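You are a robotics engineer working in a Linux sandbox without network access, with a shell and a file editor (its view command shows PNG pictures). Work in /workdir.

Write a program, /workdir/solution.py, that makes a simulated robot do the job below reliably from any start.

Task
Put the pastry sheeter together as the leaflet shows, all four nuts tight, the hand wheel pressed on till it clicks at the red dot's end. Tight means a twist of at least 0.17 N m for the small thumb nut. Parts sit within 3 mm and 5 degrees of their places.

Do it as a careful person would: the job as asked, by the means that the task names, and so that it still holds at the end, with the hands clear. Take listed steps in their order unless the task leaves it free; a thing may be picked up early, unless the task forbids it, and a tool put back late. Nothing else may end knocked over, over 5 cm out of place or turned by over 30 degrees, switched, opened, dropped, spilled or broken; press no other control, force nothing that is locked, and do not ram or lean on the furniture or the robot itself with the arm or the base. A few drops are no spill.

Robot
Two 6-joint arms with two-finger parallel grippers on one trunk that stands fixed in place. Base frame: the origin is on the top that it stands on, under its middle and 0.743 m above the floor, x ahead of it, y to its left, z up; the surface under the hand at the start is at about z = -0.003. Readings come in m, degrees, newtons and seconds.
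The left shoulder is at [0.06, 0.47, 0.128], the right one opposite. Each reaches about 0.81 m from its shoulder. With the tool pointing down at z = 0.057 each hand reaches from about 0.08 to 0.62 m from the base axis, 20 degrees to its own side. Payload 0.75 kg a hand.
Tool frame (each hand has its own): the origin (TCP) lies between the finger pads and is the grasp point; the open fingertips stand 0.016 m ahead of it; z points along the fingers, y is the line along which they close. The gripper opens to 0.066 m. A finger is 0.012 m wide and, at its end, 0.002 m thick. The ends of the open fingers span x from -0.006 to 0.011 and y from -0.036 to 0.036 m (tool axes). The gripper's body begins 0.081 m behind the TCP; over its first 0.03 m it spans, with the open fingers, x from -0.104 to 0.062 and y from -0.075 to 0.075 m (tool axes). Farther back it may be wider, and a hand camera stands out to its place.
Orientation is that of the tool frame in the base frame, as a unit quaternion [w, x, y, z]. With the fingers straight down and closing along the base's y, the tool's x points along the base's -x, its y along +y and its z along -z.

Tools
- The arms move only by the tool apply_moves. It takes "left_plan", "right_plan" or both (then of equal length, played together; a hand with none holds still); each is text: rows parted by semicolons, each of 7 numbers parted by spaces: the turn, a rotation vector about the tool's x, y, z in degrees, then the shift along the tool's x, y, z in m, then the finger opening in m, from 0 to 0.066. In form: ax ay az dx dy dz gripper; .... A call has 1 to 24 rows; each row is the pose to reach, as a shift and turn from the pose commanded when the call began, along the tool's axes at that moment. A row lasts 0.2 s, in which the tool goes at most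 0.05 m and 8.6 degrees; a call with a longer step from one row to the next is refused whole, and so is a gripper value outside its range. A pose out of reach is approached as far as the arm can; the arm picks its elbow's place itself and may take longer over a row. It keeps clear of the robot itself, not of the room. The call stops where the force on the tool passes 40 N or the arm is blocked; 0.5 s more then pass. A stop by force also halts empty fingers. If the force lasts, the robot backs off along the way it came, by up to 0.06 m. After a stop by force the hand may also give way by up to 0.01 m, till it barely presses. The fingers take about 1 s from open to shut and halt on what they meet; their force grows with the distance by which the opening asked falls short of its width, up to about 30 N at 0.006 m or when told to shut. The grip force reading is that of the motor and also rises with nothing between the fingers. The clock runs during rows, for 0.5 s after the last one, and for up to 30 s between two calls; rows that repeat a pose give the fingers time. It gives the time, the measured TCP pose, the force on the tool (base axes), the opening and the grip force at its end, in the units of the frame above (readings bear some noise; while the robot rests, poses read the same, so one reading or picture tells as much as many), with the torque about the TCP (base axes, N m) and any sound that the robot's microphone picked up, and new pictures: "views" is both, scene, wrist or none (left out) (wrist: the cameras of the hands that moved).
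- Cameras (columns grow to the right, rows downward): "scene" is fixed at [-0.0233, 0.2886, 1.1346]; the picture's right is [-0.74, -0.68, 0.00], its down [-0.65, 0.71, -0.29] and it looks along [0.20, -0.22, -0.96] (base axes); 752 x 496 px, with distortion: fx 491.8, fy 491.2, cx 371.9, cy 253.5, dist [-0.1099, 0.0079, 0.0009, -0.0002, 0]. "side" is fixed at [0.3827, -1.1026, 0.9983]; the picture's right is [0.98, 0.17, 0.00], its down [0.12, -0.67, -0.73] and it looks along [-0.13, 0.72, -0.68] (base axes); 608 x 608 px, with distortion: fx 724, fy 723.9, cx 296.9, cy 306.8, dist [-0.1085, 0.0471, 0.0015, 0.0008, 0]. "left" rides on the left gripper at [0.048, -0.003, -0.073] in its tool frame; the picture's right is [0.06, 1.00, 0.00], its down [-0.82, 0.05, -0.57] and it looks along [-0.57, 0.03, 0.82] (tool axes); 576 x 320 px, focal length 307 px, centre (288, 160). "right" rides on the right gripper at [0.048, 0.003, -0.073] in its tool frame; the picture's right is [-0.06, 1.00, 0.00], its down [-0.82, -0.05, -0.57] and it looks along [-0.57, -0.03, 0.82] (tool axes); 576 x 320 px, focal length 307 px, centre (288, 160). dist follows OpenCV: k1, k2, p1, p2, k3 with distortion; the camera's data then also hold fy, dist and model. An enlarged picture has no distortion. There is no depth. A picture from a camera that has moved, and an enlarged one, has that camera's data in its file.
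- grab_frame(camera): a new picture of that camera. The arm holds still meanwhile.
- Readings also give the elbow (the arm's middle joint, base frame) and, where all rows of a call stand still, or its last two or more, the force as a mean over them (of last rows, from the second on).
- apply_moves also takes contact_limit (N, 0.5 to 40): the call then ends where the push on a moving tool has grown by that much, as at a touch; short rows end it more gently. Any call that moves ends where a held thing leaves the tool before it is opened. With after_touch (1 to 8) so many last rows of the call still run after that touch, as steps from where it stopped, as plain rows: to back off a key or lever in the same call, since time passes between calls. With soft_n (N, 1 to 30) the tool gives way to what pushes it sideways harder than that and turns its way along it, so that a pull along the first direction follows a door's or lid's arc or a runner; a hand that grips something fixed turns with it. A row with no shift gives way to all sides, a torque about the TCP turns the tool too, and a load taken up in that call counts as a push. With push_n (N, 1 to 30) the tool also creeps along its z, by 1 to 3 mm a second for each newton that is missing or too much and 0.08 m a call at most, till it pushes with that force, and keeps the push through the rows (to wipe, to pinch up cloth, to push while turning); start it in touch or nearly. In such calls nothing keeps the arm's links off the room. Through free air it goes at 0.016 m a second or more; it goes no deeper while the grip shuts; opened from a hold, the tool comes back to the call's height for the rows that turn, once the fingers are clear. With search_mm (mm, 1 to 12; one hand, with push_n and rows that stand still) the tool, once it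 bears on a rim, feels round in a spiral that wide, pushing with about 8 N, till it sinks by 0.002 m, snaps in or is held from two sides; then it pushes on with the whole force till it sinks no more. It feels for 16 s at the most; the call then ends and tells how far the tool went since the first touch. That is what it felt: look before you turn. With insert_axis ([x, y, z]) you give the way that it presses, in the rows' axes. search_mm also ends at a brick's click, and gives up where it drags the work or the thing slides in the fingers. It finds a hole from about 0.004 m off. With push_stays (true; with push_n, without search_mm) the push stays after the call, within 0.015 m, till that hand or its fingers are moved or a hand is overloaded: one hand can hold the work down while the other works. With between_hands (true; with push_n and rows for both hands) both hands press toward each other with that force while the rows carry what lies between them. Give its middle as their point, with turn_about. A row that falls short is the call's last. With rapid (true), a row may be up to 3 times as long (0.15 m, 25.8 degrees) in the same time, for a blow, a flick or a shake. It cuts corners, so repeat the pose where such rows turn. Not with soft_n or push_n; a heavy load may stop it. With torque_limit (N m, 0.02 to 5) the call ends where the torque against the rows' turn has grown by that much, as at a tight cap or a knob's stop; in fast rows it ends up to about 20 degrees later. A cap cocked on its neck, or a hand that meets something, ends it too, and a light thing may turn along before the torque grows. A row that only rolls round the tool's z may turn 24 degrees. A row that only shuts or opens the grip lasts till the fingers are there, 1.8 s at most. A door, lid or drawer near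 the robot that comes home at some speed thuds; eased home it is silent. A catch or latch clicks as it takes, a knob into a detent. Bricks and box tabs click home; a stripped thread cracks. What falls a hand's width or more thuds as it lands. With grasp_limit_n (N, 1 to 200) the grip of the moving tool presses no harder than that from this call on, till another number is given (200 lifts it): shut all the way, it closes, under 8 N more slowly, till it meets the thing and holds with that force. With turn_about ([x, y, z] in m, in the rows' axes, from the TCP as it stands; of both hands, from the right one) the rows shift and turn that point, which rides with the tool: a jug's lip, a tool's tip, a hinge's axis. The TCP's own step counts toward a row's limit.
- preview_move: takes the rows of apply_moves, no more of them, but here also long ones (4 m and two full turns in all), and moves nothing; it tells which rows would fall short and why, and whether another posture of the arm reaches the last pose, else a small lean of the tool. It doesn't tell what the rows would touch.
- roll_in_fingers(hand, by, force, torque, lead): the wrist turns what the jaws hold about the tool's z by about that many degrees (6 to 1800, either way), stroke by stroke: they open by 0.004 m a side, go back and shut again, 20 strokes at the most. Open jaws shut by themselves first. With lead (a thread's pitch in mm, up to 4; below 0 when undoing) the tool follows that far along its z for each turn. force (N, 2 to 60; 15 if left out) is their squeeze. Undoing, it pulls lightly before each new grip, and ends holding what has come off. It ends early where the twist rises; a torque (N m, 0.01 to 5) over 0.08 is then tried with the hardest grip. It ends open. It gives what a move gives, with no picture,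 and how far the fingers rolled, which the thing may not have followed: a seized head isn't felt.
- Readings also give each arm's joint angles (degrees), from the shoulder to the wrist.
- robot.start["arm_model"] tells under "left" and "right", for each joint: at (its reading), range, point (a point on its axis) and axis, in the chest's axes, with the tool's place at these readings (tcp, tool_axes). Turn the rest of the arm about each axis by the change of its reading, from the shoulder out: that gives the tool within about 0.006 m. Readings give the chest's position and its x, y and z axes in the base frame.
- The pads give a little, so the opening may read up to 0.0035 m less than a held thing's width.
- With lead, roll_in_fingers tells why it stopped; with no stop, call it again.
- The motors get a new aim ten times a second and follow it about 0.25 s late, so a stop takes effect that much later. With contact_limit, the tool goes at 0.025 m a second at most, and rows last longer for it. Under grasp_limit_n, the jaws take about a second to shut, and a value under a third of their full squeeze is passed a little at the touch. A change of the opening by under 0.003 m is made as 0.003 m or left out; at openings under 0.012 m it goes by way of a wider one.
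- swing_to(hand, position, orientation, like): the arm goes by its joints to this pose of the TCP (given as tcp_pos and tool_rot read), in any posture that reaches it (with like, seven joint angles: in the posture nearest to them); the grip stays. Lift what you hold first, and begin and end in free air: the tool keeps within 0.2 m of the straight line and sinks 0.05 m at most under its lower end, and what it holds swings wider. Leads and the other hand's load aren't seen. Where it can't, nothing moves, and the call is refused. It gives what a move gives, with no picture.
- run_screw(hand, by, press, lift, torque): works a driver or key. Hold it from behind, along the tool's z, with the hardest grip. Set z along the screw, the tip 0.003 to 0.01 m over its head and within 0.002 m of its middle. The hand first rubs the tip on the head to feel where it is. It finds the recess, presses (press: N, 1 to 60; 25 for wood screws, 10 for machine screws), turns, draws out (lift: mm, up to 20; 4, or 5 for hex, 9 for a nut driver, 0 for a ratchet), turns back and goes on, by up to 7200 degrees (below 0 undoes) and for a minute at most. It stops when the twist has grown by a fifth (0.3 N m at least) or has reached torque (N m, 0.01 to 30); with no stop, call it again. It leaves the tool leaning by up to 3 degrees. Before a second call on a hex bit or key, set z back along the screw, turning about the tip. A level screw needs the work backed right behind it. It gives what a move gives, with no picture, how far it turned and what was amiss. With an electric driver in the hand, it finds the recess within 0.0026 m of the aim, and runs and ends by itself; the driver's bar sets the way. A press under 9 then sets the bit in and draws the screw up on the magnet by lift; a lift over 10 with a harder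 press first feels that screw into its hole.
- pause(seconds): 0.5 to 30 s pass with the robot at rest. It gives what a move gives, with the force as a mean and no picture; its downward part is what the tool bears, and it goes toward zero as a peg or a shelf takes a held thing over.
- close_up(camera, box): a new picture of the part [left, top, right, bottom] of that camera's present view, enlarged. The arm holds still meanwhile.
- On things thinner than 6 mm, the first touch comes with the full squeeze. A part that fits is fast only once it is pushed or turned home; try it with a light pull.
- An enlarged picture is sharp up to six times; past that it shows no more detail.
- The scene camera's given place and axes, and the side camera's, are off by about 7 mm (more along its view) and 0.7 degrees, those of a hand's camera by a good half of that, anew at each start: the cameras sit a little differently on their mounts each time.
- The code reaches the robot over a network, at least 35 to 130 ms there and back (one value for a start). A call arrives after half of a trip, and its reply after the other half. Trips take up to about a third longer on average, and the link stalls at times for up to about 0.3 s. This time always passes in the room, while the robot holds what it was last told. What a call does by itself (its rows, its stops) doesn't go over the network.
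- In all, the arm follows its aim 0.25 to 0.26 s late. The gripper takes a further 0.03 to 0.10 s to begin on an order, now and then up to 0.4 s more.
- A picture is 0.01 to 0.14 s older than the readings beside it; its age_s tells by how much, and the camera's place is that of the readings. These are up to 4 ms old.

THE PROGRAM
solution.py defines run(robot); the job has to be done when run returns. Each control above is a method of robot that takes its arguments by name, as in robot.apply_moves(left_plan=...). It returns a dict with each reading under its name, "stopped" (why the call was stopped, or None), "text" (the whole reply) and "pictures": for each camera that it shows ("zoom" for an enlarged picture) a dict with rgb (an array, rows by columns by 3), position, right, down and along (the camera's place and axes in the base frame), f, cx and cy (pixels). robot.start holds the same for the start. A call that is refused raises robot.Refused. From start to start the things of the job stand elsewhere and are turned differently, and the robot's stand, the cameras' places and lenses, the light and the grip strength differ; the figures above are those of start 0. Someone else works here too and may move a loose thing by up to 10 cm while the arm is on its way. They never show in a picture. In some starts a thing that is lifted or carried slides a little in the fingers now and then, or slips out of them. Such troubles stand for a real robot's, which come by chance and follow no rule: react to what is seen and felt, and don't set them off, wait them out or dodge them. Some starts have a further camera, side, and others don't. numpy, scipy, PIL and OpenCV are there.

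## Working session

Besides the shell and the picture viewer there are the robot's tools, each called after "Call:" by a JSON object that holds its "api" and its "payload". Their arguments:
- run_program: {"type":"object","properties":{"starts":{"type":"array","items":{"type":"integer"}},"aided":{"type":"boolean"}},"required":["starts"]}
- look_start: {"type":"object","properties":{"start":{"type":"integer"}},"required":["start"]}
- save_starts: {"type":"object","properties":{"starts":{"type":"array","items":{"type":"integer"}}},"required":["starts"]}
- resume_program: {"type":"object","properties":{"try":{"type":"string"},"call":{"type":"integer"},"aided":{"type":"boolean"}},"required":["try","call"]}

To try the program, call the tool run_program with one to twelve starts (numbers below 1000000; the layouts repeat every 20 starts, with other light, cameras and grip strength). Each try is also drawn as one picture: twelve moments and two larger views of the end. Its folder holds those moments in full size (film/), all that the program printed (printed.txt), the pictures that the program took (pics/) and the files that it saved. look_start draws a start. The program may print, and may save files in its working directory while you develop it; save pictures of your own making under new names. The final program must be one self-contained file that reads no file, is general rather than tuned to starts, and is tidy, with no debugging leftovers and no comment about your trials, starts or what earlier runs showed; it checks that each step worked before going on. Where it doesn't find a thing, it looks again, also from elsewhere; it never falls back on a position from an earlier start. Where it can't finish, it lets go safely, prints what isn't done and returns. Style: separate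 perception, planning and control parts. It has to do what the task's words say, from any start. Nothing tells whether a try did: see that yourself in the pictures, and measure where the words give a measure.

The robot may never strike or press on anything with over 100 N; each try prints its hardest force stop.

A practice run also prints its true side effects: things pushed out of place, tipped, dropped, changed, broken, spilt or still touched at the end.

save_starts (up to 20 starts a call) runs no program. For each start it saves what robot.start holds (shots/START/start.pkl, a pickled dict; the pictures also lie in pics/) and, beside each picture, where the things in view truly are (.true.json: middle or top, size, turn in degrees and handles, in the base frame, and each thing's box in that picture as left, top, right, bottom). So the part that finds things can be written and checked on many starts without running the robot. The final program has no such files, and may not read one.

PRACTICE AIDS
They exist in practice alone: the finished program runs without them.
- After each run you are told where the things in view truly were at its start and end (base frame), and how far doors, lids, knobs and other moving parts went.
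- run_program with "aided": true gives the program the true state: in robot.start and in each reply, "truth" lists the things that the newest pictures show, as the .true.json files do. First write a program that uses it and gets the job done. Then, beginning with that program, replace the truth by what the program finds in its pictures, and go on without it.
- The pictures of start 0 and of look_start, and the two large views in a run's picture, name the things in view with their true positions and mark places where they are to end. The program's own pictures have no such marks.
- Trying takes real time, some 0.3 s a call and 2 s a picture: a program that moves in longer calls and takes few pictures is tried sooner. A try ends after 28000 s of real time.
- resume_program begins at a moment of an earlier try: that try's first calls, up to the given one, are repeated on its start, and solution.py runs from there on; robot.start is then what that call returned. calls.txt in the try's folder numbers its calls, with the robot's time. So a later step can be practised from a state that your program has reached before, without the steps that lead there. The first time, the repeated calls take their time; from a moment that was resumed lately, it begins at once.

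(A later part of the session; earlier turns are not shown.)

```bash
cd /workdir && cat src/g_plan.py src/c_qarm.py
```

```text
# =============================================================================
# Planning
# =============================================================================

WIDEST = 0.066
NEVER = float("inf")


class Room:
    """What a hand and its load must keep clear of."""
    AMPLE = 15 * MM

    def __init__(self, world, but=None, more=(), margin=0.0):
        self.level, self.bodies = world.level, []
        self.back = (world.leaflet.where[0, 3] if world.leaflet else 0.45) + 0.19
        self.add([(shape, where, berth + margin) for shape, where, berth
                  in [*world.bodies(but), (stand_shape(), SAME, 8 * MM), *more]])

    def add(self, bodies):
        self.bodies = self.bodies + bodies
        self.middles = np.array([moved(where, shape.middle) for shape, where, _ in self.bodies])
        self.radii = np.array([shape.radius + berth for shape, _, berth in self.bodies])
        return self

    def gap_round(self, shape, where):
        """The least distance of a shape from any of the bodies."""
        apart = np.linalg.norm(self.middles - moved(where, shape.middle), axis=1) - self.radii - shape.radius
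        back = inverse(where)
        return min((shape.gap_to(other, back @ T, self.AMPLE + berth) - berth
                    for other, T, berth in itertools.compress(self.bodies, apart < self.AMPLE)), default=self.AMPLE)

    def clearance(self, tool, opening, load=None):
        """The least distance from anything; a load is a shape and its pose in the tool."""
        least = self.AMPLE
        for shape, T in [(hand_at(opening), SAME)] + ([load] if load else []):
            points = moved(tool @ T, shape.points)
            least = min(least, self.back - points[:, 0].max(), 0.6 - np.abs(points[:, 1]).max(),
                        points[:, 2].min() - self.level, self.gap_round(shape, tool @ T))
        return least


def links_are_clear(hand, tool, bodies):
    links = arm_shape(hand, joints_for(hand, tool))
    return all(links.gap_to(shape, where, 2 * berth) > berth for shape, where, berth in bodies)


def elbow_is_in(joints, by=0.0):
    """An upper arm that leans back must not swing out over the table's side."""
    return -0.3 * np.sin(joints[..., 1] * DEG) * np.sin(joints[..., 0] * DEG) < 0.085 - by


def slant_of(direction):
    """The angle of a unit vector from straight down."""
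    return np.arccos(np.clip(-direction[..., 2], -1, 1)) / DEG


def posture_cost(hand, tool):
    """Low for a tool that points down, well within the arm's reach and ranges."""
    far, lean = np.linalg.norm(wrist_of(hand, tool), axis=-1), slant_of(tool[..., :3, 2])
    joints = joints_for(hand, tool)
    spare = np.minimum(np.minimum(joints - LOWEST, HIGHEST - joints).min(-1), joints[..., 4] - 8)
    cost = (lean / 35) ** 2 + (np.maximum(0, far - 0.56) / 0.022) ** 2 + (np.maximum(0, 20 - spare) / 13) ** 2
    return np.where((far > 0.14) & (far < 0.597) & (lean <= 70) & (spare >= 7) & elbow_is_in(joints), cost, NEVER)[()]


def blindness_cost(tool):
    """A hand's camera that looks in from the side sees little of what lies below the fingers."""
    return (np.maximum(0, slant_of(tool[..., :3, :3] @ (-0.55, 0, 0.835)) - 45) / 18) ** 2


def nearness_cost(clearance):
    return np.where(clearance < 1 * MM, NEVER, 3 * MM / np.maximum(clearance, 1 * MM))[()]


def wider(width, by=16 * MM):
    return min(WIDEST, width + by)


def cheapest(options, further_cost, bound=NEVER):
    """Of (cost, option) pairs, the cheapest one once a cost that is slow to work out is added."""
    best = None
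    for cost, option in sorted(options, key=lambda entry: entry[0]):
        if cost >= bound:
            break
        cost += further_cost(option)
        if cost < bound:
            bound, best = cost, option
    return (NEVER, None) if best is None else (bound, best)


def lazy_path(lengths, true_length, tries, bound=NEVER):
    """The length and the nodes of a short way from node 0 to node 1.

    The given lengths are lower bounds; a leg's true length is only worked out once the leg
    lies on what seems the shortest way. The longer that takes, the sooner a way will do."""
    best, known = None, set()
    for count in range(tries):
        to_go, before = np.where(np.arange(len(lengths)) == 1, 0, lengths[:, 1]), None
        while not np.array_equal(to_go, before):
            before, to_go = to_go, np.minimum(to_go, (lengths + to_go).min(1))
        if to_go[0] >= bound / (1 + 0.003 * count * (best is not None)):
            break
        path = [0]
        while path[-1] != 1:
            path.append(int((lengths[path[-1]] + to_go).argmin()))
        legs = sorted(zip(path, path[1:]), key=min)
        for leg in legs:
            if leg not in known:
                known.add(leg)
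                lengths[leg] = max(lengths[leg], true_length(*leg))
            if lengths[leg] == NEVER:
                break
        total = sum(lengths[leg] for leg in legs)
        if total < bound:
            bound, best = total, path
    return bound, best


def within_reach(hand, tool, far=0.59):
    """The same pose, drawn in level toward the shoulder if it is too far out."""
    wrist = wrist_of(hand, tool)
    flat = np.linalg.norm(wrist[:2])
    most = math.sqrt(max(far ** 2 - wrist[2] ** 2, 0.01))
    return shift(np.r_[wrist[:2] * (np.clip(flat, 0.13, most) / flat - 1), 0]) @ tool


def backed_off(hand, tool, far):
    return within_reach(hand, shift(far * unit(EZ - tool[:3, 2])) @ tool, 0.596)


def raised(hand, tool, far):
    return within_reach(hand, shift(far * EZ) @ tool, 0.596)


def drawn_back(tool, far):
    return tool @ shift(-far * EZ)


def joint_steps(hand, start, goal, pace):
    """Even steps from one set of angles to another, none longer than the pace or 7 degrees."""
    coarse = [forward(hand, joints) for joints in np.linspace(start, goal, 5)]
    count = sum(max(np.divide(gap(A, B), (pace, 7))) for A, B in zip(coarse, coarse[1:]))
    return list(np.linspace(start, goal, int(count) + 2)[1:])


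def waypoints(hand, start, goal, count):
    """Poses above and beside both ends of a journey, and some in the air between them."""
    chance = np.random.default_rng(0)
    for tool in (start, goal):
        for far in (0.03, 0.07, 0.12, 0.18, 0.25):
            yield within_reach(hand, shift(far * EZ) @ tool)
            yield backed_off(hand, tool, far)
        for T in spun([SAME], 60):
            yield within_reach(hand, shift(T[:3, :3] @ (0.05, 0, 0.03)) @ tool)
    ends = np.array([joints_for(hand, start), joints_for(hand, goal)])
    for index in range(count):
        joints = ends[0] + chance.random(6) * (ends[1] - ends[0])
        joints[:3] = joints[0] + chance.normal(0, count / 8), chance.uniform(-25, 15), chance.uniform(55, 105)
        joints[3:5] = chance.random() * joints[3], chance.uniform(60, 105)
        if index % 4 < 2:
            joints[3:] = ends[index % 4, 3:]
        yield forward(hand, joints)


def route(room, hand, start, goal, opening, load, count, berth):
    """Postures between which the arm can go by its joints without touching anything.

    Near an end that lies close to something, less room is asked for."""
    ends = [(T[:3, 3], min(0.7 * free, free) - 0.5 * MM)
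            for T in (start, goal) for free in [room.clearance(T, opening, load)]]

    def is_free(joints):
        T = forward(hand, joints)
        needed = min(berth, *(free + 0.12 * np.linalg.norm(T[:3, 3] - end) for end, free in ends))
        return elbow_is_in(joints, -0.015) and room.clearance(T, opening, load) >= needed

    def toll(a, b):
        steps = joint_steps(hand, nodes[a], nodes[b], 10 * MM)
        return 0 if all(is_free(joints) for first in (0, 2, 1, 3) for joints in steps[first::4]) else NEVER

    nodes = [joints_for(hand, T) for T in waypoints(hand, start, goal, count) if posture_cost(hand, T) < NEVER]
    nodes = np.array([joints_for(hand, start), joints_for(hand, goal), *filter(is_free, nodes)])
    lengths = 15 + np.linalg.norm((nodes[:, None] - nodes) * (1, 1, 1, 0.5, 0.5, 0.3), axis=2)
    path = lazy_path(lengths, toll, 10 * count)[1]
    return path and nodes[path[1:]]


@dataclass(eq=False)
class Hold:
    hand: str
    grip: Grip


@dataclass(eq=False)
class Step:
    """A hand picks a thing up, sets it down, takes it over or seats it."""
    action: str
    thing: Thing
    hand: str
    grip: Grip
    where: np.ndarray       # the thing's pose at that moment; a seat's is in the frame
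    opening: float = 0.0
    twin: np.ndarray = None  # how the thing is turned against its seat
    drop: float = 0.0       # how far short of the seat it is let go

    def tool(self, world):
        return (world.frame.where @ self.where @ self.twin if self.action == "seat" else self.where) @ self.grip.tool


class Planner:
    """Finds the cheapest chain of grips that gets a thing into its seat: straight, by way
    of the table, or from hand to hand. It begins where the thing lies, or with a hold."""
    REGRIP, HANDOVER = 1.0, 6.0

    def __init__(self, world, thing, seat, start):
        self.world, self.kit, self.thing, self.seat, self.start = world, world.kit, thing, seat, start
        self.part, self.room = PARTS[thing.kind], Room(world, but=thing)
        self.room.level -= 1.5 * MM
        self.twins = np.array(self.kit.twins(thing.kind))
        self.ways_round = np.array([self.kit.sized(T) for T in self.part.ways_round or self.part.twins])
        self.way = np.array([world.frame.where @ seat @ self.kit.sized(T) for T in self.part.way + self.part.stroke])
        self.holds = [Hold(hand, grip) for hand in HANDS for grip in self.kit.grips(thing.kind)]

    def wariness(self, tool):
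        """A pose like one at which a step has failed is less welcome."""
        return sum(max(0, 2 - sum(np.divide(gap(tool, T), (0.02, 20)))) for T in self.world.mishaps)

    def reaching(self, hand, tools):
        lowest = (tools[..., 2, :3] @ FINGER_CORNERS.T).min(-1) + tools[..., 2, 3] - self.room.level
        return (0.8 * posture_cost(hand, tools) + 0.3 * blindness_cost(tools)
                + nearness_cost(np.minimum(lowest, Room.AMPLE)))

    def gripping(self, action, hold, where):
        """The cost and the step of a grip on the thing where it rests."""
        def nearness(step):
            tool = step.where @ grip.tool
            least = min(self.room.clearance(T, step.opening) for T in (tool, backed_off(hand, tool, 0.03)))
            return (max(0, nearness_cost(least) - 0.5) + 0.1 * posture_cost(hand, raised(hand, tool, 0.03))
                    + (step.opening < wider(grip.width)) + self.wariness(tool))

        hand, grip, poses = hold.hand, hold.grip, where @ self.twins
        return cheapest([(cost + grip.cost + self.REGRIP, Step(action, self.thing, hand, grip, T, wider(grip.width, by)))
                         for cost, T in zip(self.reaching(hand, poses @ grip.tool), poses)
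                         for by in (16 * MM, 7 * MM)], nearness)

    def carrying_in(self, hold):
        """The cost of the postures on the way into the seat, for each way round."""
        tools = self.way[:, None] @ self.ways_round @ hold.grip.tool
        costs = posture_cost(hold.hand, tools) + blindness_cost(tools) + (slant_of(tools[..., :3, 2]) / 35) ** 2
        return costs.max(0) + (0 if hold.grip.seats else NEVER)

    def seating(self, hold):
        def nearness(step):
            ends = self.world.frame.where @ self.seat @ [self.part.short_by(step.drop), *self.part.stroke]
            cost = max(nearness_cost(self.room.clearance(T, wider(grip.width, 6 * MM)))
                       for T in ends @ step.twin @ grip.tool) + self.wariness(step.tool(self.world))
            return cost if cost == NEVER else cost + 0.5 * max(
                nearness_cost(self.room.clearance(T, grip.width)) for T in self.way @ step.twin @ grip.tool)

        grip = hold.grip
        return cheapest([(cost + (drop - self.part.drops[0]) / 12,
                          Step("seat", self.thing, hold.hand, grip, self.seat, twin=twin, drop=drop * MM))
                         for cost, twin in zip(self.carrying_in(hold), self.ways_round)
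                         for drop in self.part.drops], nearness)

    def meeting_cost(self, cosine):
        """Two hands meet best at about a right angle."""
        return np.where((cosine < 0.4) & (cosine > -0.72), self.HANDOVER + 4 * cosine ** 2, NEVER)

    def handing_over(self, giver, taker):
        """The left hand comes at the thing from the left, the right one from the right."""
        def crowding(step):
            return self.wariness(step.tool(self.world)) + sum(
                nearness_cost(self.room.clearance(step.where @ grip.tool, WIDEST, load) - 10 * MM) - 0.6
                for grip in (giver.grip, step.grip) for load in [(self.thing.shape, inverse(grip.tool))])

        opening, options = wider(taker.grip.width), []
        places = [shift(place) @ turn(EY, -pitch) @ turn(EX, roll) for pitch in (0, 25) for roll in (-15, 0, 15)
                  for place in itertools.product((0.17, 0.25, 0.33), (-0.1, 0, 0.1), (0.14, 0.2, 0.26))]
        for tool in self.twins @ taker.grip.tool:
            along = {giver.hand: giver.grip.tool[:3, 2], taker.hand: tool[:3, 2]}
            cost = self.meeting_cost(along["left"] @ along["right"]) + taker.grip.cost
            if cost < NEVER:
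                cost += nearness_cost(hand_at(wider(giver.grip.width, 8 * MM)).gap_to(
                    hand_at(opening), inverse(giver.grip.tool) @ tool, Room.AMPLE) - 3 * MM)
            if cost < NEVER:
                up, across = -unit(along["left"] + along["right"]), unit(along["right"] - along["left"])
                poses = places @ pose([np.cross(across, up), across, up]) @ shift(-self.thing.shape.middle)
                costs = posture_cost(giver.hand, poses @ giver.grip.tool) + posture_cost(taker.hand, poses @ tool)
                grip = replace(taker.grip, tool=tool)
                options += [(cost + 0.1 * more + 3 * T[2, 3] - 0.4, Step("take over", self.thing, taker.hand, grip, T, opening))
                            for more, T in zip(costs, poses)]
        return cheapest(options, crowding)

    def spots(self, count, faces):
        """Random poses on the table with free room round them."""
        chance = np.random.default_rng(0)
        for index, face in enumerate(faces):
            lie = shift(self.world.level * EZ) @ self.kit.lie(self.thing.kind, face)
            tries = (shift((x, y, 0)) @ turn(EZ, yaw) @ lie
                     for x, y, yaw in chance.uniform((0.03, -0.3, 0), (0.5, 0.3, 360), (12 * count, 3)))
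            yield from itertools.islice((T for T in tries if self.room.gap_round(self.thing.shape, T) > 12 * MM),
                                        count // 4 if index else count)

    def bounds(self, nodes):
        """Lower bounds of the cost of each step; the second node is the seat."""
        lengths = np.full((len(nodes),) * 2, NEVER, np.float32)
        rests = [index for index, node in enumerate(nodes) if not isinstance(node, Hold) and index != 1]
        rows = {hand: [index for index, node in enumerate(nodes) if isinstance(node, Hold) and node.hand == hand]
                for hand in HANDS}
        tools = {hand: self.twins[:, None] @ [nodes[index].grip.tool for index in rows[hand]] for hand in HANDS}
        for hand, other in OTHER.items():
            extra = np.array([nodes[index].grip.cost for index in rows[hand]])
            lengths[rows[hand], 1] = [self.carrying_in(nodes[index]).min() for index in rows[hand]]
            for rest in rests:
                costs = self.reaching(hand, nodes[rest] @ tools[hand]).min(0) + extra + self.REGRIP
                lengths[rest, rows[hand]] = lengths[rows[hand], rest] = costs
            cosines = np.einsum("ak,tbk->tab", tools[other][0, :, :3, 2], tools[hand][..., :3, 2])
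            lengths[np.ix_(rows[other], rows[hand])] = self.meeting_cost(cosines).min(0) + extra
        return lengths

    def plan(self, spots, bound):
        """The cost of the best chain under a bound, and its first step."""
        nodes = [self.start, self.seat, *self.holds, *self.spots(spots, self.part.faces[:self.part.steady])]

        @functools.lru_cache(maxsize=None)
        def link(a, b):
            if not isinstance(nodes[a], Hold):
                return self.gripping("pick up", nodes[b], nodes[a])
            if isinstance(nodes[b], Hold):
                return self.handing_over(nodes[a], nodes[b])
            return self.seating(nodes[a]) if b == 1 else self.gripping("set down", nodes[a], nodes[b])

        cost, path = lazy_path(self.bounds(nodes), lambda a, b: link(a, b)[0], 1500, bound)
        return cost, path and link(*path[:2])[1]


def next_step(world, starts, seat):
    """The next step toward getting one of some like things into a seat.

    Each start is a thing with its pose or its hold."""
    planners = [Planner(world, thing, seat, start) for thing, start in starts]
    for spots, bound in ((0, 6.5), (240, NEVER)):
        best = None
        for planner in planners:
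            cost, step = planner.plan(spots, bound - 0.3 * (best is not None))
            if step:
                bound, best = cost, step
        if best:
            return best
    return None


def parking_step(world, thing, hold):
    """The step that puts a held thing down anywhere, on any face."""
    planner = Planner(world, thing, SAME, hold)
    spots = sorted(planner.spots(120, planner.part.faces),
                   key=lambda spot: planner.reaching(hold.hand, spot @ planner.twins @ hold.grip.tool).min())
    return next(filter(None, (planner.gripping("set down", hold, spot)[1] for spot in spots)), None)


def widest_stroke(room, hand, tool_at, opening):
    """The yaws from and to which a hand can best turn a nut, given its pose at each yaw."""
    def works(yaw):
        return posture_cost(hand, tool_at(yaw)) < bound and room.clearance(tool_at(yaw), opening) > berth

    bound = 0.01 + max(4, *(posture_cost(hand, tool_at(yaw)) for yaw in (0, -30, -60)))
    berth = min(3 * MM, *(room.clearance(tool_at(yaw), opening) for yaw in (0, -30, -60))) - 0.5 * MM
    low, high = (max(itertools.takewhile(works, range(0, s * 155, s * 5)), key=abs, default=0) for s in SIDES)
    span = min(high - low, 145)
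    return min(((yaw + span, yaw) for yaw in range(low, high - span + 1, 5)),
               key=lambda yaws: sum(posture_cost(hand, tool_at(yaw)) for yaw in yaws) + abs(yaws[0]) / 500)


def viewpoint(mount, target, azimuth, elevation, distance, upright):
    """The tool pose from which the hand's camera sees a point clear of the fingers."""
    along = -turn(EZ, azimuth)[:3, :3] @ turn(EY, -elevation)[:3, 0]
    right = upright * unit(np.cross(along, EZ))
    camera = pose(np.column_stack([right, np.cross(along, right), along]), target - distance * along)
    return camera @ turn(EX, -6) @ inverse(mount)


def viewpoints(room, hand, mount, target, distances, elevations=(40, 52, 64, 76)):
    """The reachable, free tool poses that look at a point, the easiest first."""
    poses = [viewpoint(mount, target, azimuth, elevation, distance, upright) for distance in distances
             for azimuth in range(0, 360, 20) for elevation in elevations for upright in SIDES]
    ranked = sorted(((posture_cost(hand, T), T) for T in poses), key=lambda entry: entry[0])
    return (T for cost, T in ranked if cost < 3 and room.clearance(T, WIDEST) >= 0.9 * Room.AMPLE)


def lookout(room, arm, picture, shape, scenes, play, known):
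    """The tool pose from which an arm's camera best measures a part.

    A scene is a pose of the part and the other arm's bodies then. Known is the
    covariance of the part's pose without this camera."""
    target = np.mean([moved(T, shape.middle) for T, _ in scenes], 0)

    def vagueness(view, where, bodies):
        screens = [(other, T, 0.0) for other, T, _ in room.bodies + bodies]
        drawing = Drawing(view, [(shape, SAME)], where, screens + fingers_in(view, arm))
        seen = np.linalg.inv(drawing.firmness(where) + np.linalg.inv(spread(30, 30))) + View.bias(view, where)
        left = known - known @ np.linalg.solve(known + seen, known)
        return np.linalg.norm(np.sqrt(np.diag(left)) / play) + 15 / (len(drawing.points) + 1)

    def cost(tool):
        view = picture.taken_from(tool @ arm.mount)
        return 0.02 * posture_cost(arm.hand, tool) + np.mean([vagueness(view, *scene) for scene in scenes])

    crowd = [body for _, bodies in scenes for body in bodies]
    options = [T for T in viewpoints(copy.copy(room).add(crowd), arm.hand, arm.mount, target,
                                     (0.19, 0.25, 0.32, 0.42), (15, 28, 42, 58))]
    ranked = sorted(options[::len(options) // 90 + 1], key=cost)
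    return next((T for T in ranked if links_are_clear(arm.hand, T, crowd)), None)


def spread_out(postures, count):
    """The first of these postures and some more that differ as much as can be."""
    chosen = postures[:1]
    while 0 < len(chosen) < count:
        chosen.append(max(postures, key=lambda joints: np.linalg.norm(
            (np.array(chosen) - joints) * (3, 2, 2, 1, 1, 0.5), axis=1).min()))
    return chosen


# =============================================================================
# The arms' kinematics; joint angles are in degrees
# =============================================================================

SHOULDER = {"left": np.array([0.06, 0.47, 0.128]), "right": np.array([0.06, -0.47, 0.128])}
MIRROR = {"left": -1, "right": 1}
LINKS = np.array([(0, 0, 0), (0, 0, 0), (0.05955, 0, 0.3), (0, 0, 0.2), (0, 0, 0.1), (0, 0, 0.1998)])
UPPER_ARM, FOREARM, WRIST_TO_TOOL = np.linalg.norm(LINKS[2]), 0.3, LINKS[5, 2]
LOWEST = np.array([-175, -104, 2, -175, -105, -175])
HIGHEST = np.array([175, 70, 178, 175, 126, 175])
MASSES = [(0, (0, 0, 0)), (0.8, (0.02, 0, 0.2)), (0.32, (0, 0, 0.1)), (0.41, (0, 0, 0.05)),
          (0.12, (0, 0, 0.05)), (0.8, (0.01, 0, -0.1))]
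FINGERTIP = np.array([2.3, 0, 16]) * MM
FINGER_CORNERS = FINGERTIP + np.outer(SIDES, 5 * MM * EX)


def link_poses(hand, joints):
    poses, T = [], shift(SHOULDER[hand])
    for index, (link, angle) in enumerate(zip(LINKS, joints)):
        c, s = math.cos(angle * DEG), math.sin(angle * DEG)
        if index in (0, 3, 5):
            s *= MIRROR[hand]
            T = T @ pose(((c, -s, 0), (s, c, 0), (0, 0, 1)), link)
        else:
            T = T @ pose(((c, 0, s), (0, 1, 0), (-s, 0, c)), link)
        poses.append(T)
    return poses


def forward(hand, joints):
    return link_poses(hand, joints)[-1]


def wrist_of(hand, tool):
    """Where the wrist lies from the shoulder."""
    return tool[..., :3, 3] - WRIST_TO_TOOL * tool[..., :3, 2] - SHOULDER[hand]


def joints_for(hand, tool):
    """The angles for a tool pose, or for many, with the elbow up; out of reach the arm is straight."""
    x, y, z = wrist_of(hand, tool).T
    far = np.sqrt(x * x + y * y + z * z)
    waist, lean = np.arctan2(y, x), np.arctan2(np.hypot(x, y), z)
    upper, fore = (np.arccos(np.clip((a * a + far * far - b * b) / (2 * a * far), -1, 1))
                   for a, b in ((UPPER_ARM, FOREARM), (FOREARM, UPPER_ARM)))
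    shoulder, slope = lean - upper - math.atan2(LINKS[2, 0], LINKS[2, 2]), lean + fore
    cw, sw, cs, ss = np.cos(waist), np.sin(waist), np.cos(slope), np.sin(slope)
    ahead, left, up = tool.T[:3, :3].swapaxes(0, 1)
    out, side = cw * ahead + sw * left, cw * left - sw * ahead
    under, along, mirror = cs * out - ss * up, ss * out + cs * up, MIRROR[hand]
    return np.array([mirror * waist, shoulder, slope - shoulder, mirror * np.arctan2(side[2], under[2]),
                     np.arccos(np.clip(along[2], -1, 1)), mirror * np.arctan2(along[1], -along[0])]).T / DEG


def joint_axes(hand, poses):
    return np.array([MIRROR[hand] * T[:3, 2] if index in (0, 3, 5) else T[:3, 1]
                     for index, T in enumerate(poses)])


def gravity_torques(hand, joints):
    poses = link_poses(hand, joints)
    masses = np.array([mass for mass, _ in MASSES])
    centres = np.array([moved(T, centre) for T, (_, centre) in zip(poses, MASSES)])
    levers = [masses[index:] @ (centres[index:] - T[:3, 3]) for index, T in enumerate(poses)]
    return (np.cross(levers, -9.81 * EZ) * joint_axes(hand, poses)).sum(1)


@functools.lru_cache(maxsize=None)
def stand_shape():
    """The camera mast and the feet of the arms."""
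    solids = [cylinder((0, 0, 0), (0, 0, 30), 56, "black", pitch=8),
              box((-32, 32), (-30, 30), (0, 65), "black", pitch=8),
              cylinder((0, 0, 20), (-190, 0, 700), 17, "black", pitch=8),
              cylinder((-190, -45, 700), (-190, 45, 700), 45, "black", pitch=20)]
    for y in (-470, 470):
        solids += [box((-160, 168), (y - 112, y + 112), (-5, 12), "black", pitch=20),
                   cylinder((60, y, 0), (60, y, 30), 105, "black", pitch=15),
                   cylinder((60, y, 0), (60, y, 165), 72, "black", pitch=15)]
    return Shape(solids)


def arm_shape(hand, joints, radius=48):
    """The upper arm and the forearm, roughly."""
    places = [T[:3, 3] / MM for T in link_poses(hand, joints)]
    return Shape([cylinder(places[a], places[b] + 40 * unit(places[b] - places[a]), radius, "black", pitch=30)
                  for a, b in ((1, 2), (2, 4))])
```

```bash
cd /workdir && cat src/c_rkit.py src/a_geom.py
```

```text
# =============================================================================
# The kit: how each part is held, how it can lie and how it goes into its seat
# =============================================================================

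@dataclass(eq=False)
class Grip:
    tool: np.ndarray    # the tool's pose in the part's axes
    width: float
    cost: float
    seats: bool = True  # whether the part can be seated in this grip

    def squared(self, hold):
        """A thing's pose in the tool once the shut fingers have centred it between them."""
        return from_step(to_step(hold @ self.tool) * (0, 1, 0, 1, 0, 1)) @ inverse(self.tool)


def grips_round(point, closing, width, depth, cost=0.0, step=7.5, seats=True):
    """Grips from all round a closing line, the fingertips this deep past a point (mm)."""
    point, closing = np.asarray(point, float), np.asarray(closing, float)
    first = -EZ if abs(closing[2]) < 0.01 else -EX
    grips = []
    for angle in np.arange(0, 360, step):
        along = rotation(closing * angle * DEG) @ first
        axes = np.column_stack([np.cross(closing, along), closing, along])
        grips.append(Grip(pose(axes, (point + depth * along) * MM), width * MM, cost, seats))
    return grips


def turning_grips(points, closing, width, depth):
    """Grips that only serve to get a part off a wrong face, or into the other hand."""
    return [grip for point in points for s in SIDES
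            for grip in grips_round(point, s * closing, width, depth, 0.7, 15, seats=False)]


def at(x, y, z, yaw=0):
    return shift(np.array([x, y, z]) * MM) @ turn(EZ, yaw)


@dataclass(eq=False)
class Part:
    """All lengths are for a kit of the nominal size."""
    seats: list         # poses in the frame, one for each such part
    way: list           # poses from the seat that lead to it; the last is just clear of it
    play: tuple         # the errors that the last may have: degrees about x, y, z, then mm
    drops: tuple        # how far short of its seat it may be let go, mm
    grips: list         # with the fingertips, not the tool's origin, at their place
    twins: list         # the turns that leave it looking the same
    faces: list         # the turns that lay it on each face, the usual one first
    steady: int = 1     # on so many of them it may be set down
    ways_round: list = None     # the turns that it may have in its seat, if not just its twins
    stroke: list = field(default_factory=list)  # further poses that the hand must bring it to

    @property
    def outward(self):
        return unit(self.way[-1][:3, 3])

    def short_by(self, far):
        return pose(self.way[-1][:3, :3], far * self.outward)


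HALF_TURN = [SAME, turn(EZ, 180)]
OVER, ON_X, ON_Y = turn(EX, 180), turn(EY, 90), turn(EX, 90)
BOARD_LEAN = turn(EX, -12)


def also_upside_down(height):
    return spun([SAME, turn(EX, 180, (0, 0, height * MM / 2))], 180)


def block_part(seat, height, depth, drops, twins, faces):
    grips = grips_round((0, 0, height / 2), EX, 19, depth) + turning_grips([(8, 0, height / 2)], EY, 34.1, 5)
    return Part([at(end * 85, 0, seat) for end in SIDES], [at(0, 0, z - seat) for z in (134, 115, 109)],
                (2.5, 1.2, 1.0, 0.5, 0.8, 1.5), drops, grips, twins, faces, steady=3)


def roller_part(seat, twins):
    grips = [grip for s in SIDES for grip in grips_round((0, 0, 0), s * EY, 36.2, 8) if grip.tool[2, 2] < 0]
    return Part([at(0, 0, seat)], [at(0, 0, 136 - seat), at(0, 0, 9)], (30, 0.8, 0.9, 0.9, 1.8, 2.5), (0,),
                grips, spun(twins, 15, axis=EX), [SAME])


def wheel_part():
    rolls = spun([SAME], 30, axis=EX)
    grips = [grip for T in rolls for grip in grips_round((19, 0, 20.2), T[:3, 1], 12.1, 6, step=15)]
    grips += [replace(grip, tool=T @ grip.tool) for T in rolls for s in SIDES
              for grip in grips_round((0, 0, 22), s * EX, 11.4, 6, step=15) if grip.tool[2, 2] < -0.8]
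    faces = [turn(EY, -90), turn(EY, 60)] + [turn(EY, -60) @ T for T in rolls[::2]] + [OVER]
    return Part([at(124.4, 0, 46)], [at(32, 0, 0), at(13, 0, 0)], (30, 1.5, 1.5, 1.5, 0.7, 0.7), (0,),
                grips, [SAME], faces, ways_round=spun([SAME], 15, axis=EX))


# In the order of the leaflet.
PARTS = {
    "pan": Part([at(0, 0, 12)], [at(0, 10, 124), at(0, 10, 45), at(0, 0, 6)], (3, 1.2, 0.8, 1.2, 1.2, 2), (0,),
                [grip for x in (0, -12, 12) for grip in grips_round((x, 0, 7.5), EY, 46, 4, abs(x) / 30)]
                + turning_grips([(45, 0, 6.5)], EY, 46, 2), HALF_TURN, [SAME, OVER]),
    "brass bearing": block_part(28, 18, 2, range(1, 24, 3), HALF_TURN, [SAME, ON_X, ON_Y, OVER]),
    "steel roller": roller_part(46, [SAME]),
    "blue block": block_part(46, 39, -3, (1, 5, 9), also_upside_down(39), [SAME, ON_X, ON_Y]),
    "white roller": roller_part(85, HALF_TURN),
    "black bearing": block_part(85, 24.4, 2, (1, 4, 7), HALF_TURN, [SAME, ON_X, ON_Y, OVER]),
    "board": Part([at(0, 49, 12), at(0, -49, 12, 180)],
                  [at(0, 16, 42) @ BOARD_LEAN, at(0, 0, 17) @ BOARD_LEAN], (1.5, 1.2, 1, 1.1, 1.1, 1.3), (7,),
                  grips_round((0, 0, 45.3), EY, 56, 3) + turning_grips([(45, 0, 45.3)], EY, 56, 3)
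                  + turning_grips([(45, -10, 13), (45, 10, 13)], EX, 18, 5),
                  HALF_TURN, [SAME, turn(EX, 80.5), turn(EY, 81.6), OVER], steady=2),
    "guard": Part([at(0, -30.1, 74)], [at(0, 0, 58), at(0, 0, 39)], (2, 0.7, 0.7, 0.6, 1.2, 1.3), (1, 4),
                  grips_round((0, 0, 22), EY, 4, 4) + turning_grips([(40, 0, 22)], EY, 4, 4)
                  + turning_grips([(35, 0, 17.6)], EZ, 35.2, 1.7), also_upside_down(35.2), [ON_Y, SAME], steady=0),
    "bar": Part([at(end * 85, 0, 110.2) for end in SIDES], [at(0, 0, 36), at(0, 0, 20)],
                (2, 2.5, 1.2, 0.8, 0.8, 1.5), (1, 4),
                grips_round((0, 0, 5), EX, 18, 2) + grips_round((0, 0, 5), EX, 18, 0, 0.5)
                + turning_grips([(0, 26, 5)], EZ, 10, 4), also_upside_down(10), [SAME, ON_X, ON_Y]),
    "nut": Part([at(end * 85, s * 26, 120.2) for end in SIDES for s in SIDES], [at(0, 0, 25), at(0, 0, 10)],
                (2, 2, 30, 0.8, 0.8, 1.5), (0,), grips_round((0, 0, 10), EX, 22.6, 4.5),
                spun([SAME], 15), [SAME, ON_Y, OVER], steady=2, stroke=[at(0, 0, 0, -30), at(0, 0, 0, -60)]),
    "wheel": wheel_part(),
}

# The stands that some parts come in, and how they rest in them.
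STANDS = {
    "wheel stand": {"wheel": at(2, 0, 35.6) @ turn(EY, 4.7)},
    "guard holder": {"guard": at(0, 0, 6)},
    "roller rest": {"white roller": at(0, 35, 23.9), "steel roller": at(0, -35, 23.9)},
}


class Kit:
    """The parts at the size that they have here."""

    def __init__(self, scale):
        self.scale = scale

    def shape(self, kind):
        return shape_of(kind, self.scale)

    def sized(self, T):
        return pose(T[:3, :3], self.scale * T[:3, 3])

    @functools.lru_cache(maxsize=None)
    def grips(self, kind):
        """The grips in which nothing but the pads touches the part."""
        grips = [replace(grip, tool=self.sized(grip.tool) @ shift(-FINGERTIP), width=grip.width * self.scale)
                 for grip in PARTS[kind].grips]
        return [grip for grip in grips
                if self.shape(kind).gap_to(hand_at(grip.width + 4 * MM), grip.tool, 2 * MM) > 1 * MM]

    def twins(self, kind):
        return [self.sized(T) for T in PARTS[kind].twins]

    def lie(self, kind, face):
        """The pose in which a part lies with this turn on a level of zero."""
        return shift(-moved(face, self.shape(kind).points)[:, 2].min() * EZ) @ face


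@dataclass(eq=False)
class Thing:
    kind: str
    shape: Shape
    where: np.ndarray   # in the room; in the frame once it is seated
    doubt: float = 6.0  # mm
    proof: float = 0.0  # how much speaks for its lying this way round
    fast: bool = False  # whether it has been screwed tight or has clicked home

    @property
    def middle(self):
        return moved(self.where, self.shape.middle)


class World:
    """What is known of the table and the things on it."""

    def __init__(self):
        self.level = -0.005
        self.kit = self.frame = self.leaflet = None
        self.loose, self.stands, self.seated = [], [], []
        self.last_seen = {}     # for each kind, where a hand last dealt with it
        self.mishaps = []       # tool poses at which a step has failed

    def assembly(self, but=None):
        return [(self.frame.shape, SAME)] + [(thing.shape, thing.where) for thing in self.seated if thing is not but]

    def forget(self, thing):
        for things in (self.loose, self.stands, self.seated):
            if thing in things:
                things.remove(thing)

    def missing(self, kind):
        return len(PARTS[kind].seats) - sum(thing.kind == kind for thing in self.loose + self.seated)

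    def bodies(self, but=None):
        """The shape and pose of everything but one thing, and the berth to give it."""
        bodies = [(thing.shape, thing.where, thing.doubt * MM)
                  for thing in self.loose + self.stands + [self.leaflet] if thing not in (but, None)]
        if self.frame not in (but, None):
            bodies += [(shape, self.frame.where @ T, 0.5 * MM) for shape, T in self.assembly(but)]
        return bodies


"""Assembles the pastry sheeter with two arms.

The joints are too soft and their readings too far off for blind moves, so every
pick and every fit is steered by the hand cameras: a wire model of each thing is
laid over the picture, and the arm moves till the model stands where it should.

Parts of this file: geometry, shapes, perception, planning, control, the job.
"""
import copy
import functools
import itertools
import math
from dataclasses import dataclass, field, replace

import cv2
import numpy as np
from scipy.optimize import least_squares
from scipy.spatial import ConvexHull
from scipy.spatial.transform import Rotation

# =============================================================================
# Geometry
# =============================================================================

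MM = 0.001
DEG = np.pi / 180
EX, EY, EZ = np.eye(3)
SAME = np.eye(4)
HANDS = ("left", "right")
OTHER = {"left": "right", "right": "left"}


def unit(v):
    v = np.asarray(v, float)
    return v / np.maximum(np.linalg.norm(v, axis=-1, keepdims=True), 1e-12)


def rotation(vector):
    return cv2.Rodrigues(np.asarray(vector, float))[0]


def rotation_vector(matrix):
    return Rotation.from_matrix(matrix[:3, :3]).as_rotvec()


def pose(matrix=None, place=(0, 0, 0)):
    result = SAME.copy()
    result[:3, 3] = place
    if matrix is not None:
        result[:3, :3] = matrix
    return result


def shift(vector):
    return pose(place=vector)


def turn(axis, degrees, about=(0, 0, 0)):
    matrix = rotation(np.multiply(axis, degrees * DEG))
    return pose(matrix, about - matrix @ about)


def inverse(T):
    return pose(T[:3, :3].T, -T[:3, :3].T @ T[:3, 3])


def moved(T, points):
    return np.asarray(points) @ T[:3, :3].T + T[:3, 3]


def from_step(step):
    """The pose of six numbers: a rotation vector, then a shift."""
    return pose(rotation(step[:3]), step[3:])


def to_step(T):
    return np.r_[rotation_vector(T), T[:3, 3]]


def gap(A, B):
    """How far two poses lie apart, in m and in degrees."""
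    step = to_step(inverse(A) @ B)
    return np.linalg.norm(step[3:]), np.linalg.norm(step[:3]) / DEG


def between(A, B, share):
    return A @ from_step(share * to_step(inverse(A) @ B))


def cross_matrix(v):
    return np.array([[0, -v[2], v[1]], [v[2], 0, -v[0]], [-v[1], v[0], 0]])


def adjoint(T):
    """Carries a small step from the axes of T into the axes that T is given in."""
    R = T[:3, :3]
    return np.block([[R, np.zeros((3, 3))], [cross_matrix(T[:3, 3]) @ R, R]])


def spread(degrees, millimetres):
    """The covariance of a step with these standard deviations."""
    return np.diag(np.r_[np.ones(3) * degrees * DEG, np.ones(3) * millimetres * MM] ** 2)


def carried(T, covariance):
    return adjoint(T) @ covariance @ adjoint(T).T


def heading(vector):
    return np.arctan2(vector[1], vector[0]) / DEG


def angle_between(a, b):
    return math.acos(max(-1, min(1, a @ b / math.sqrt((a @ a) * (b @ b))))) / DEG


def aligning(a, b, about=(0, 0, 0)):
    """The least turn that brings direction a onto direction b."""
    return turn(unit(np.cross(a, b)), angle_between(a, b), about)


def levelled(seen, like):
    """A pose as seen from above, with the height and the tilt of another."""
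    matrix = seen[:3, :3] @ like[:3, :3].T
    yaw = heading((matrix[0, 0] + matrix[1, 1], matrix[1, 0] - matrix[0, 1]))
    return pose(turn(EZ, yaw)[:3, :3] @ like[:3, :3], (*seen[:2, 3], like[2, 3]))


def spun(poses, step, span=360, axis=EZ):
    return [turn(axis, angle) @ T for T in poses for angle in np.arange(0, span, step)]


def wrapped(degrees):
    return (degrees + 180) % 360 - 180
```

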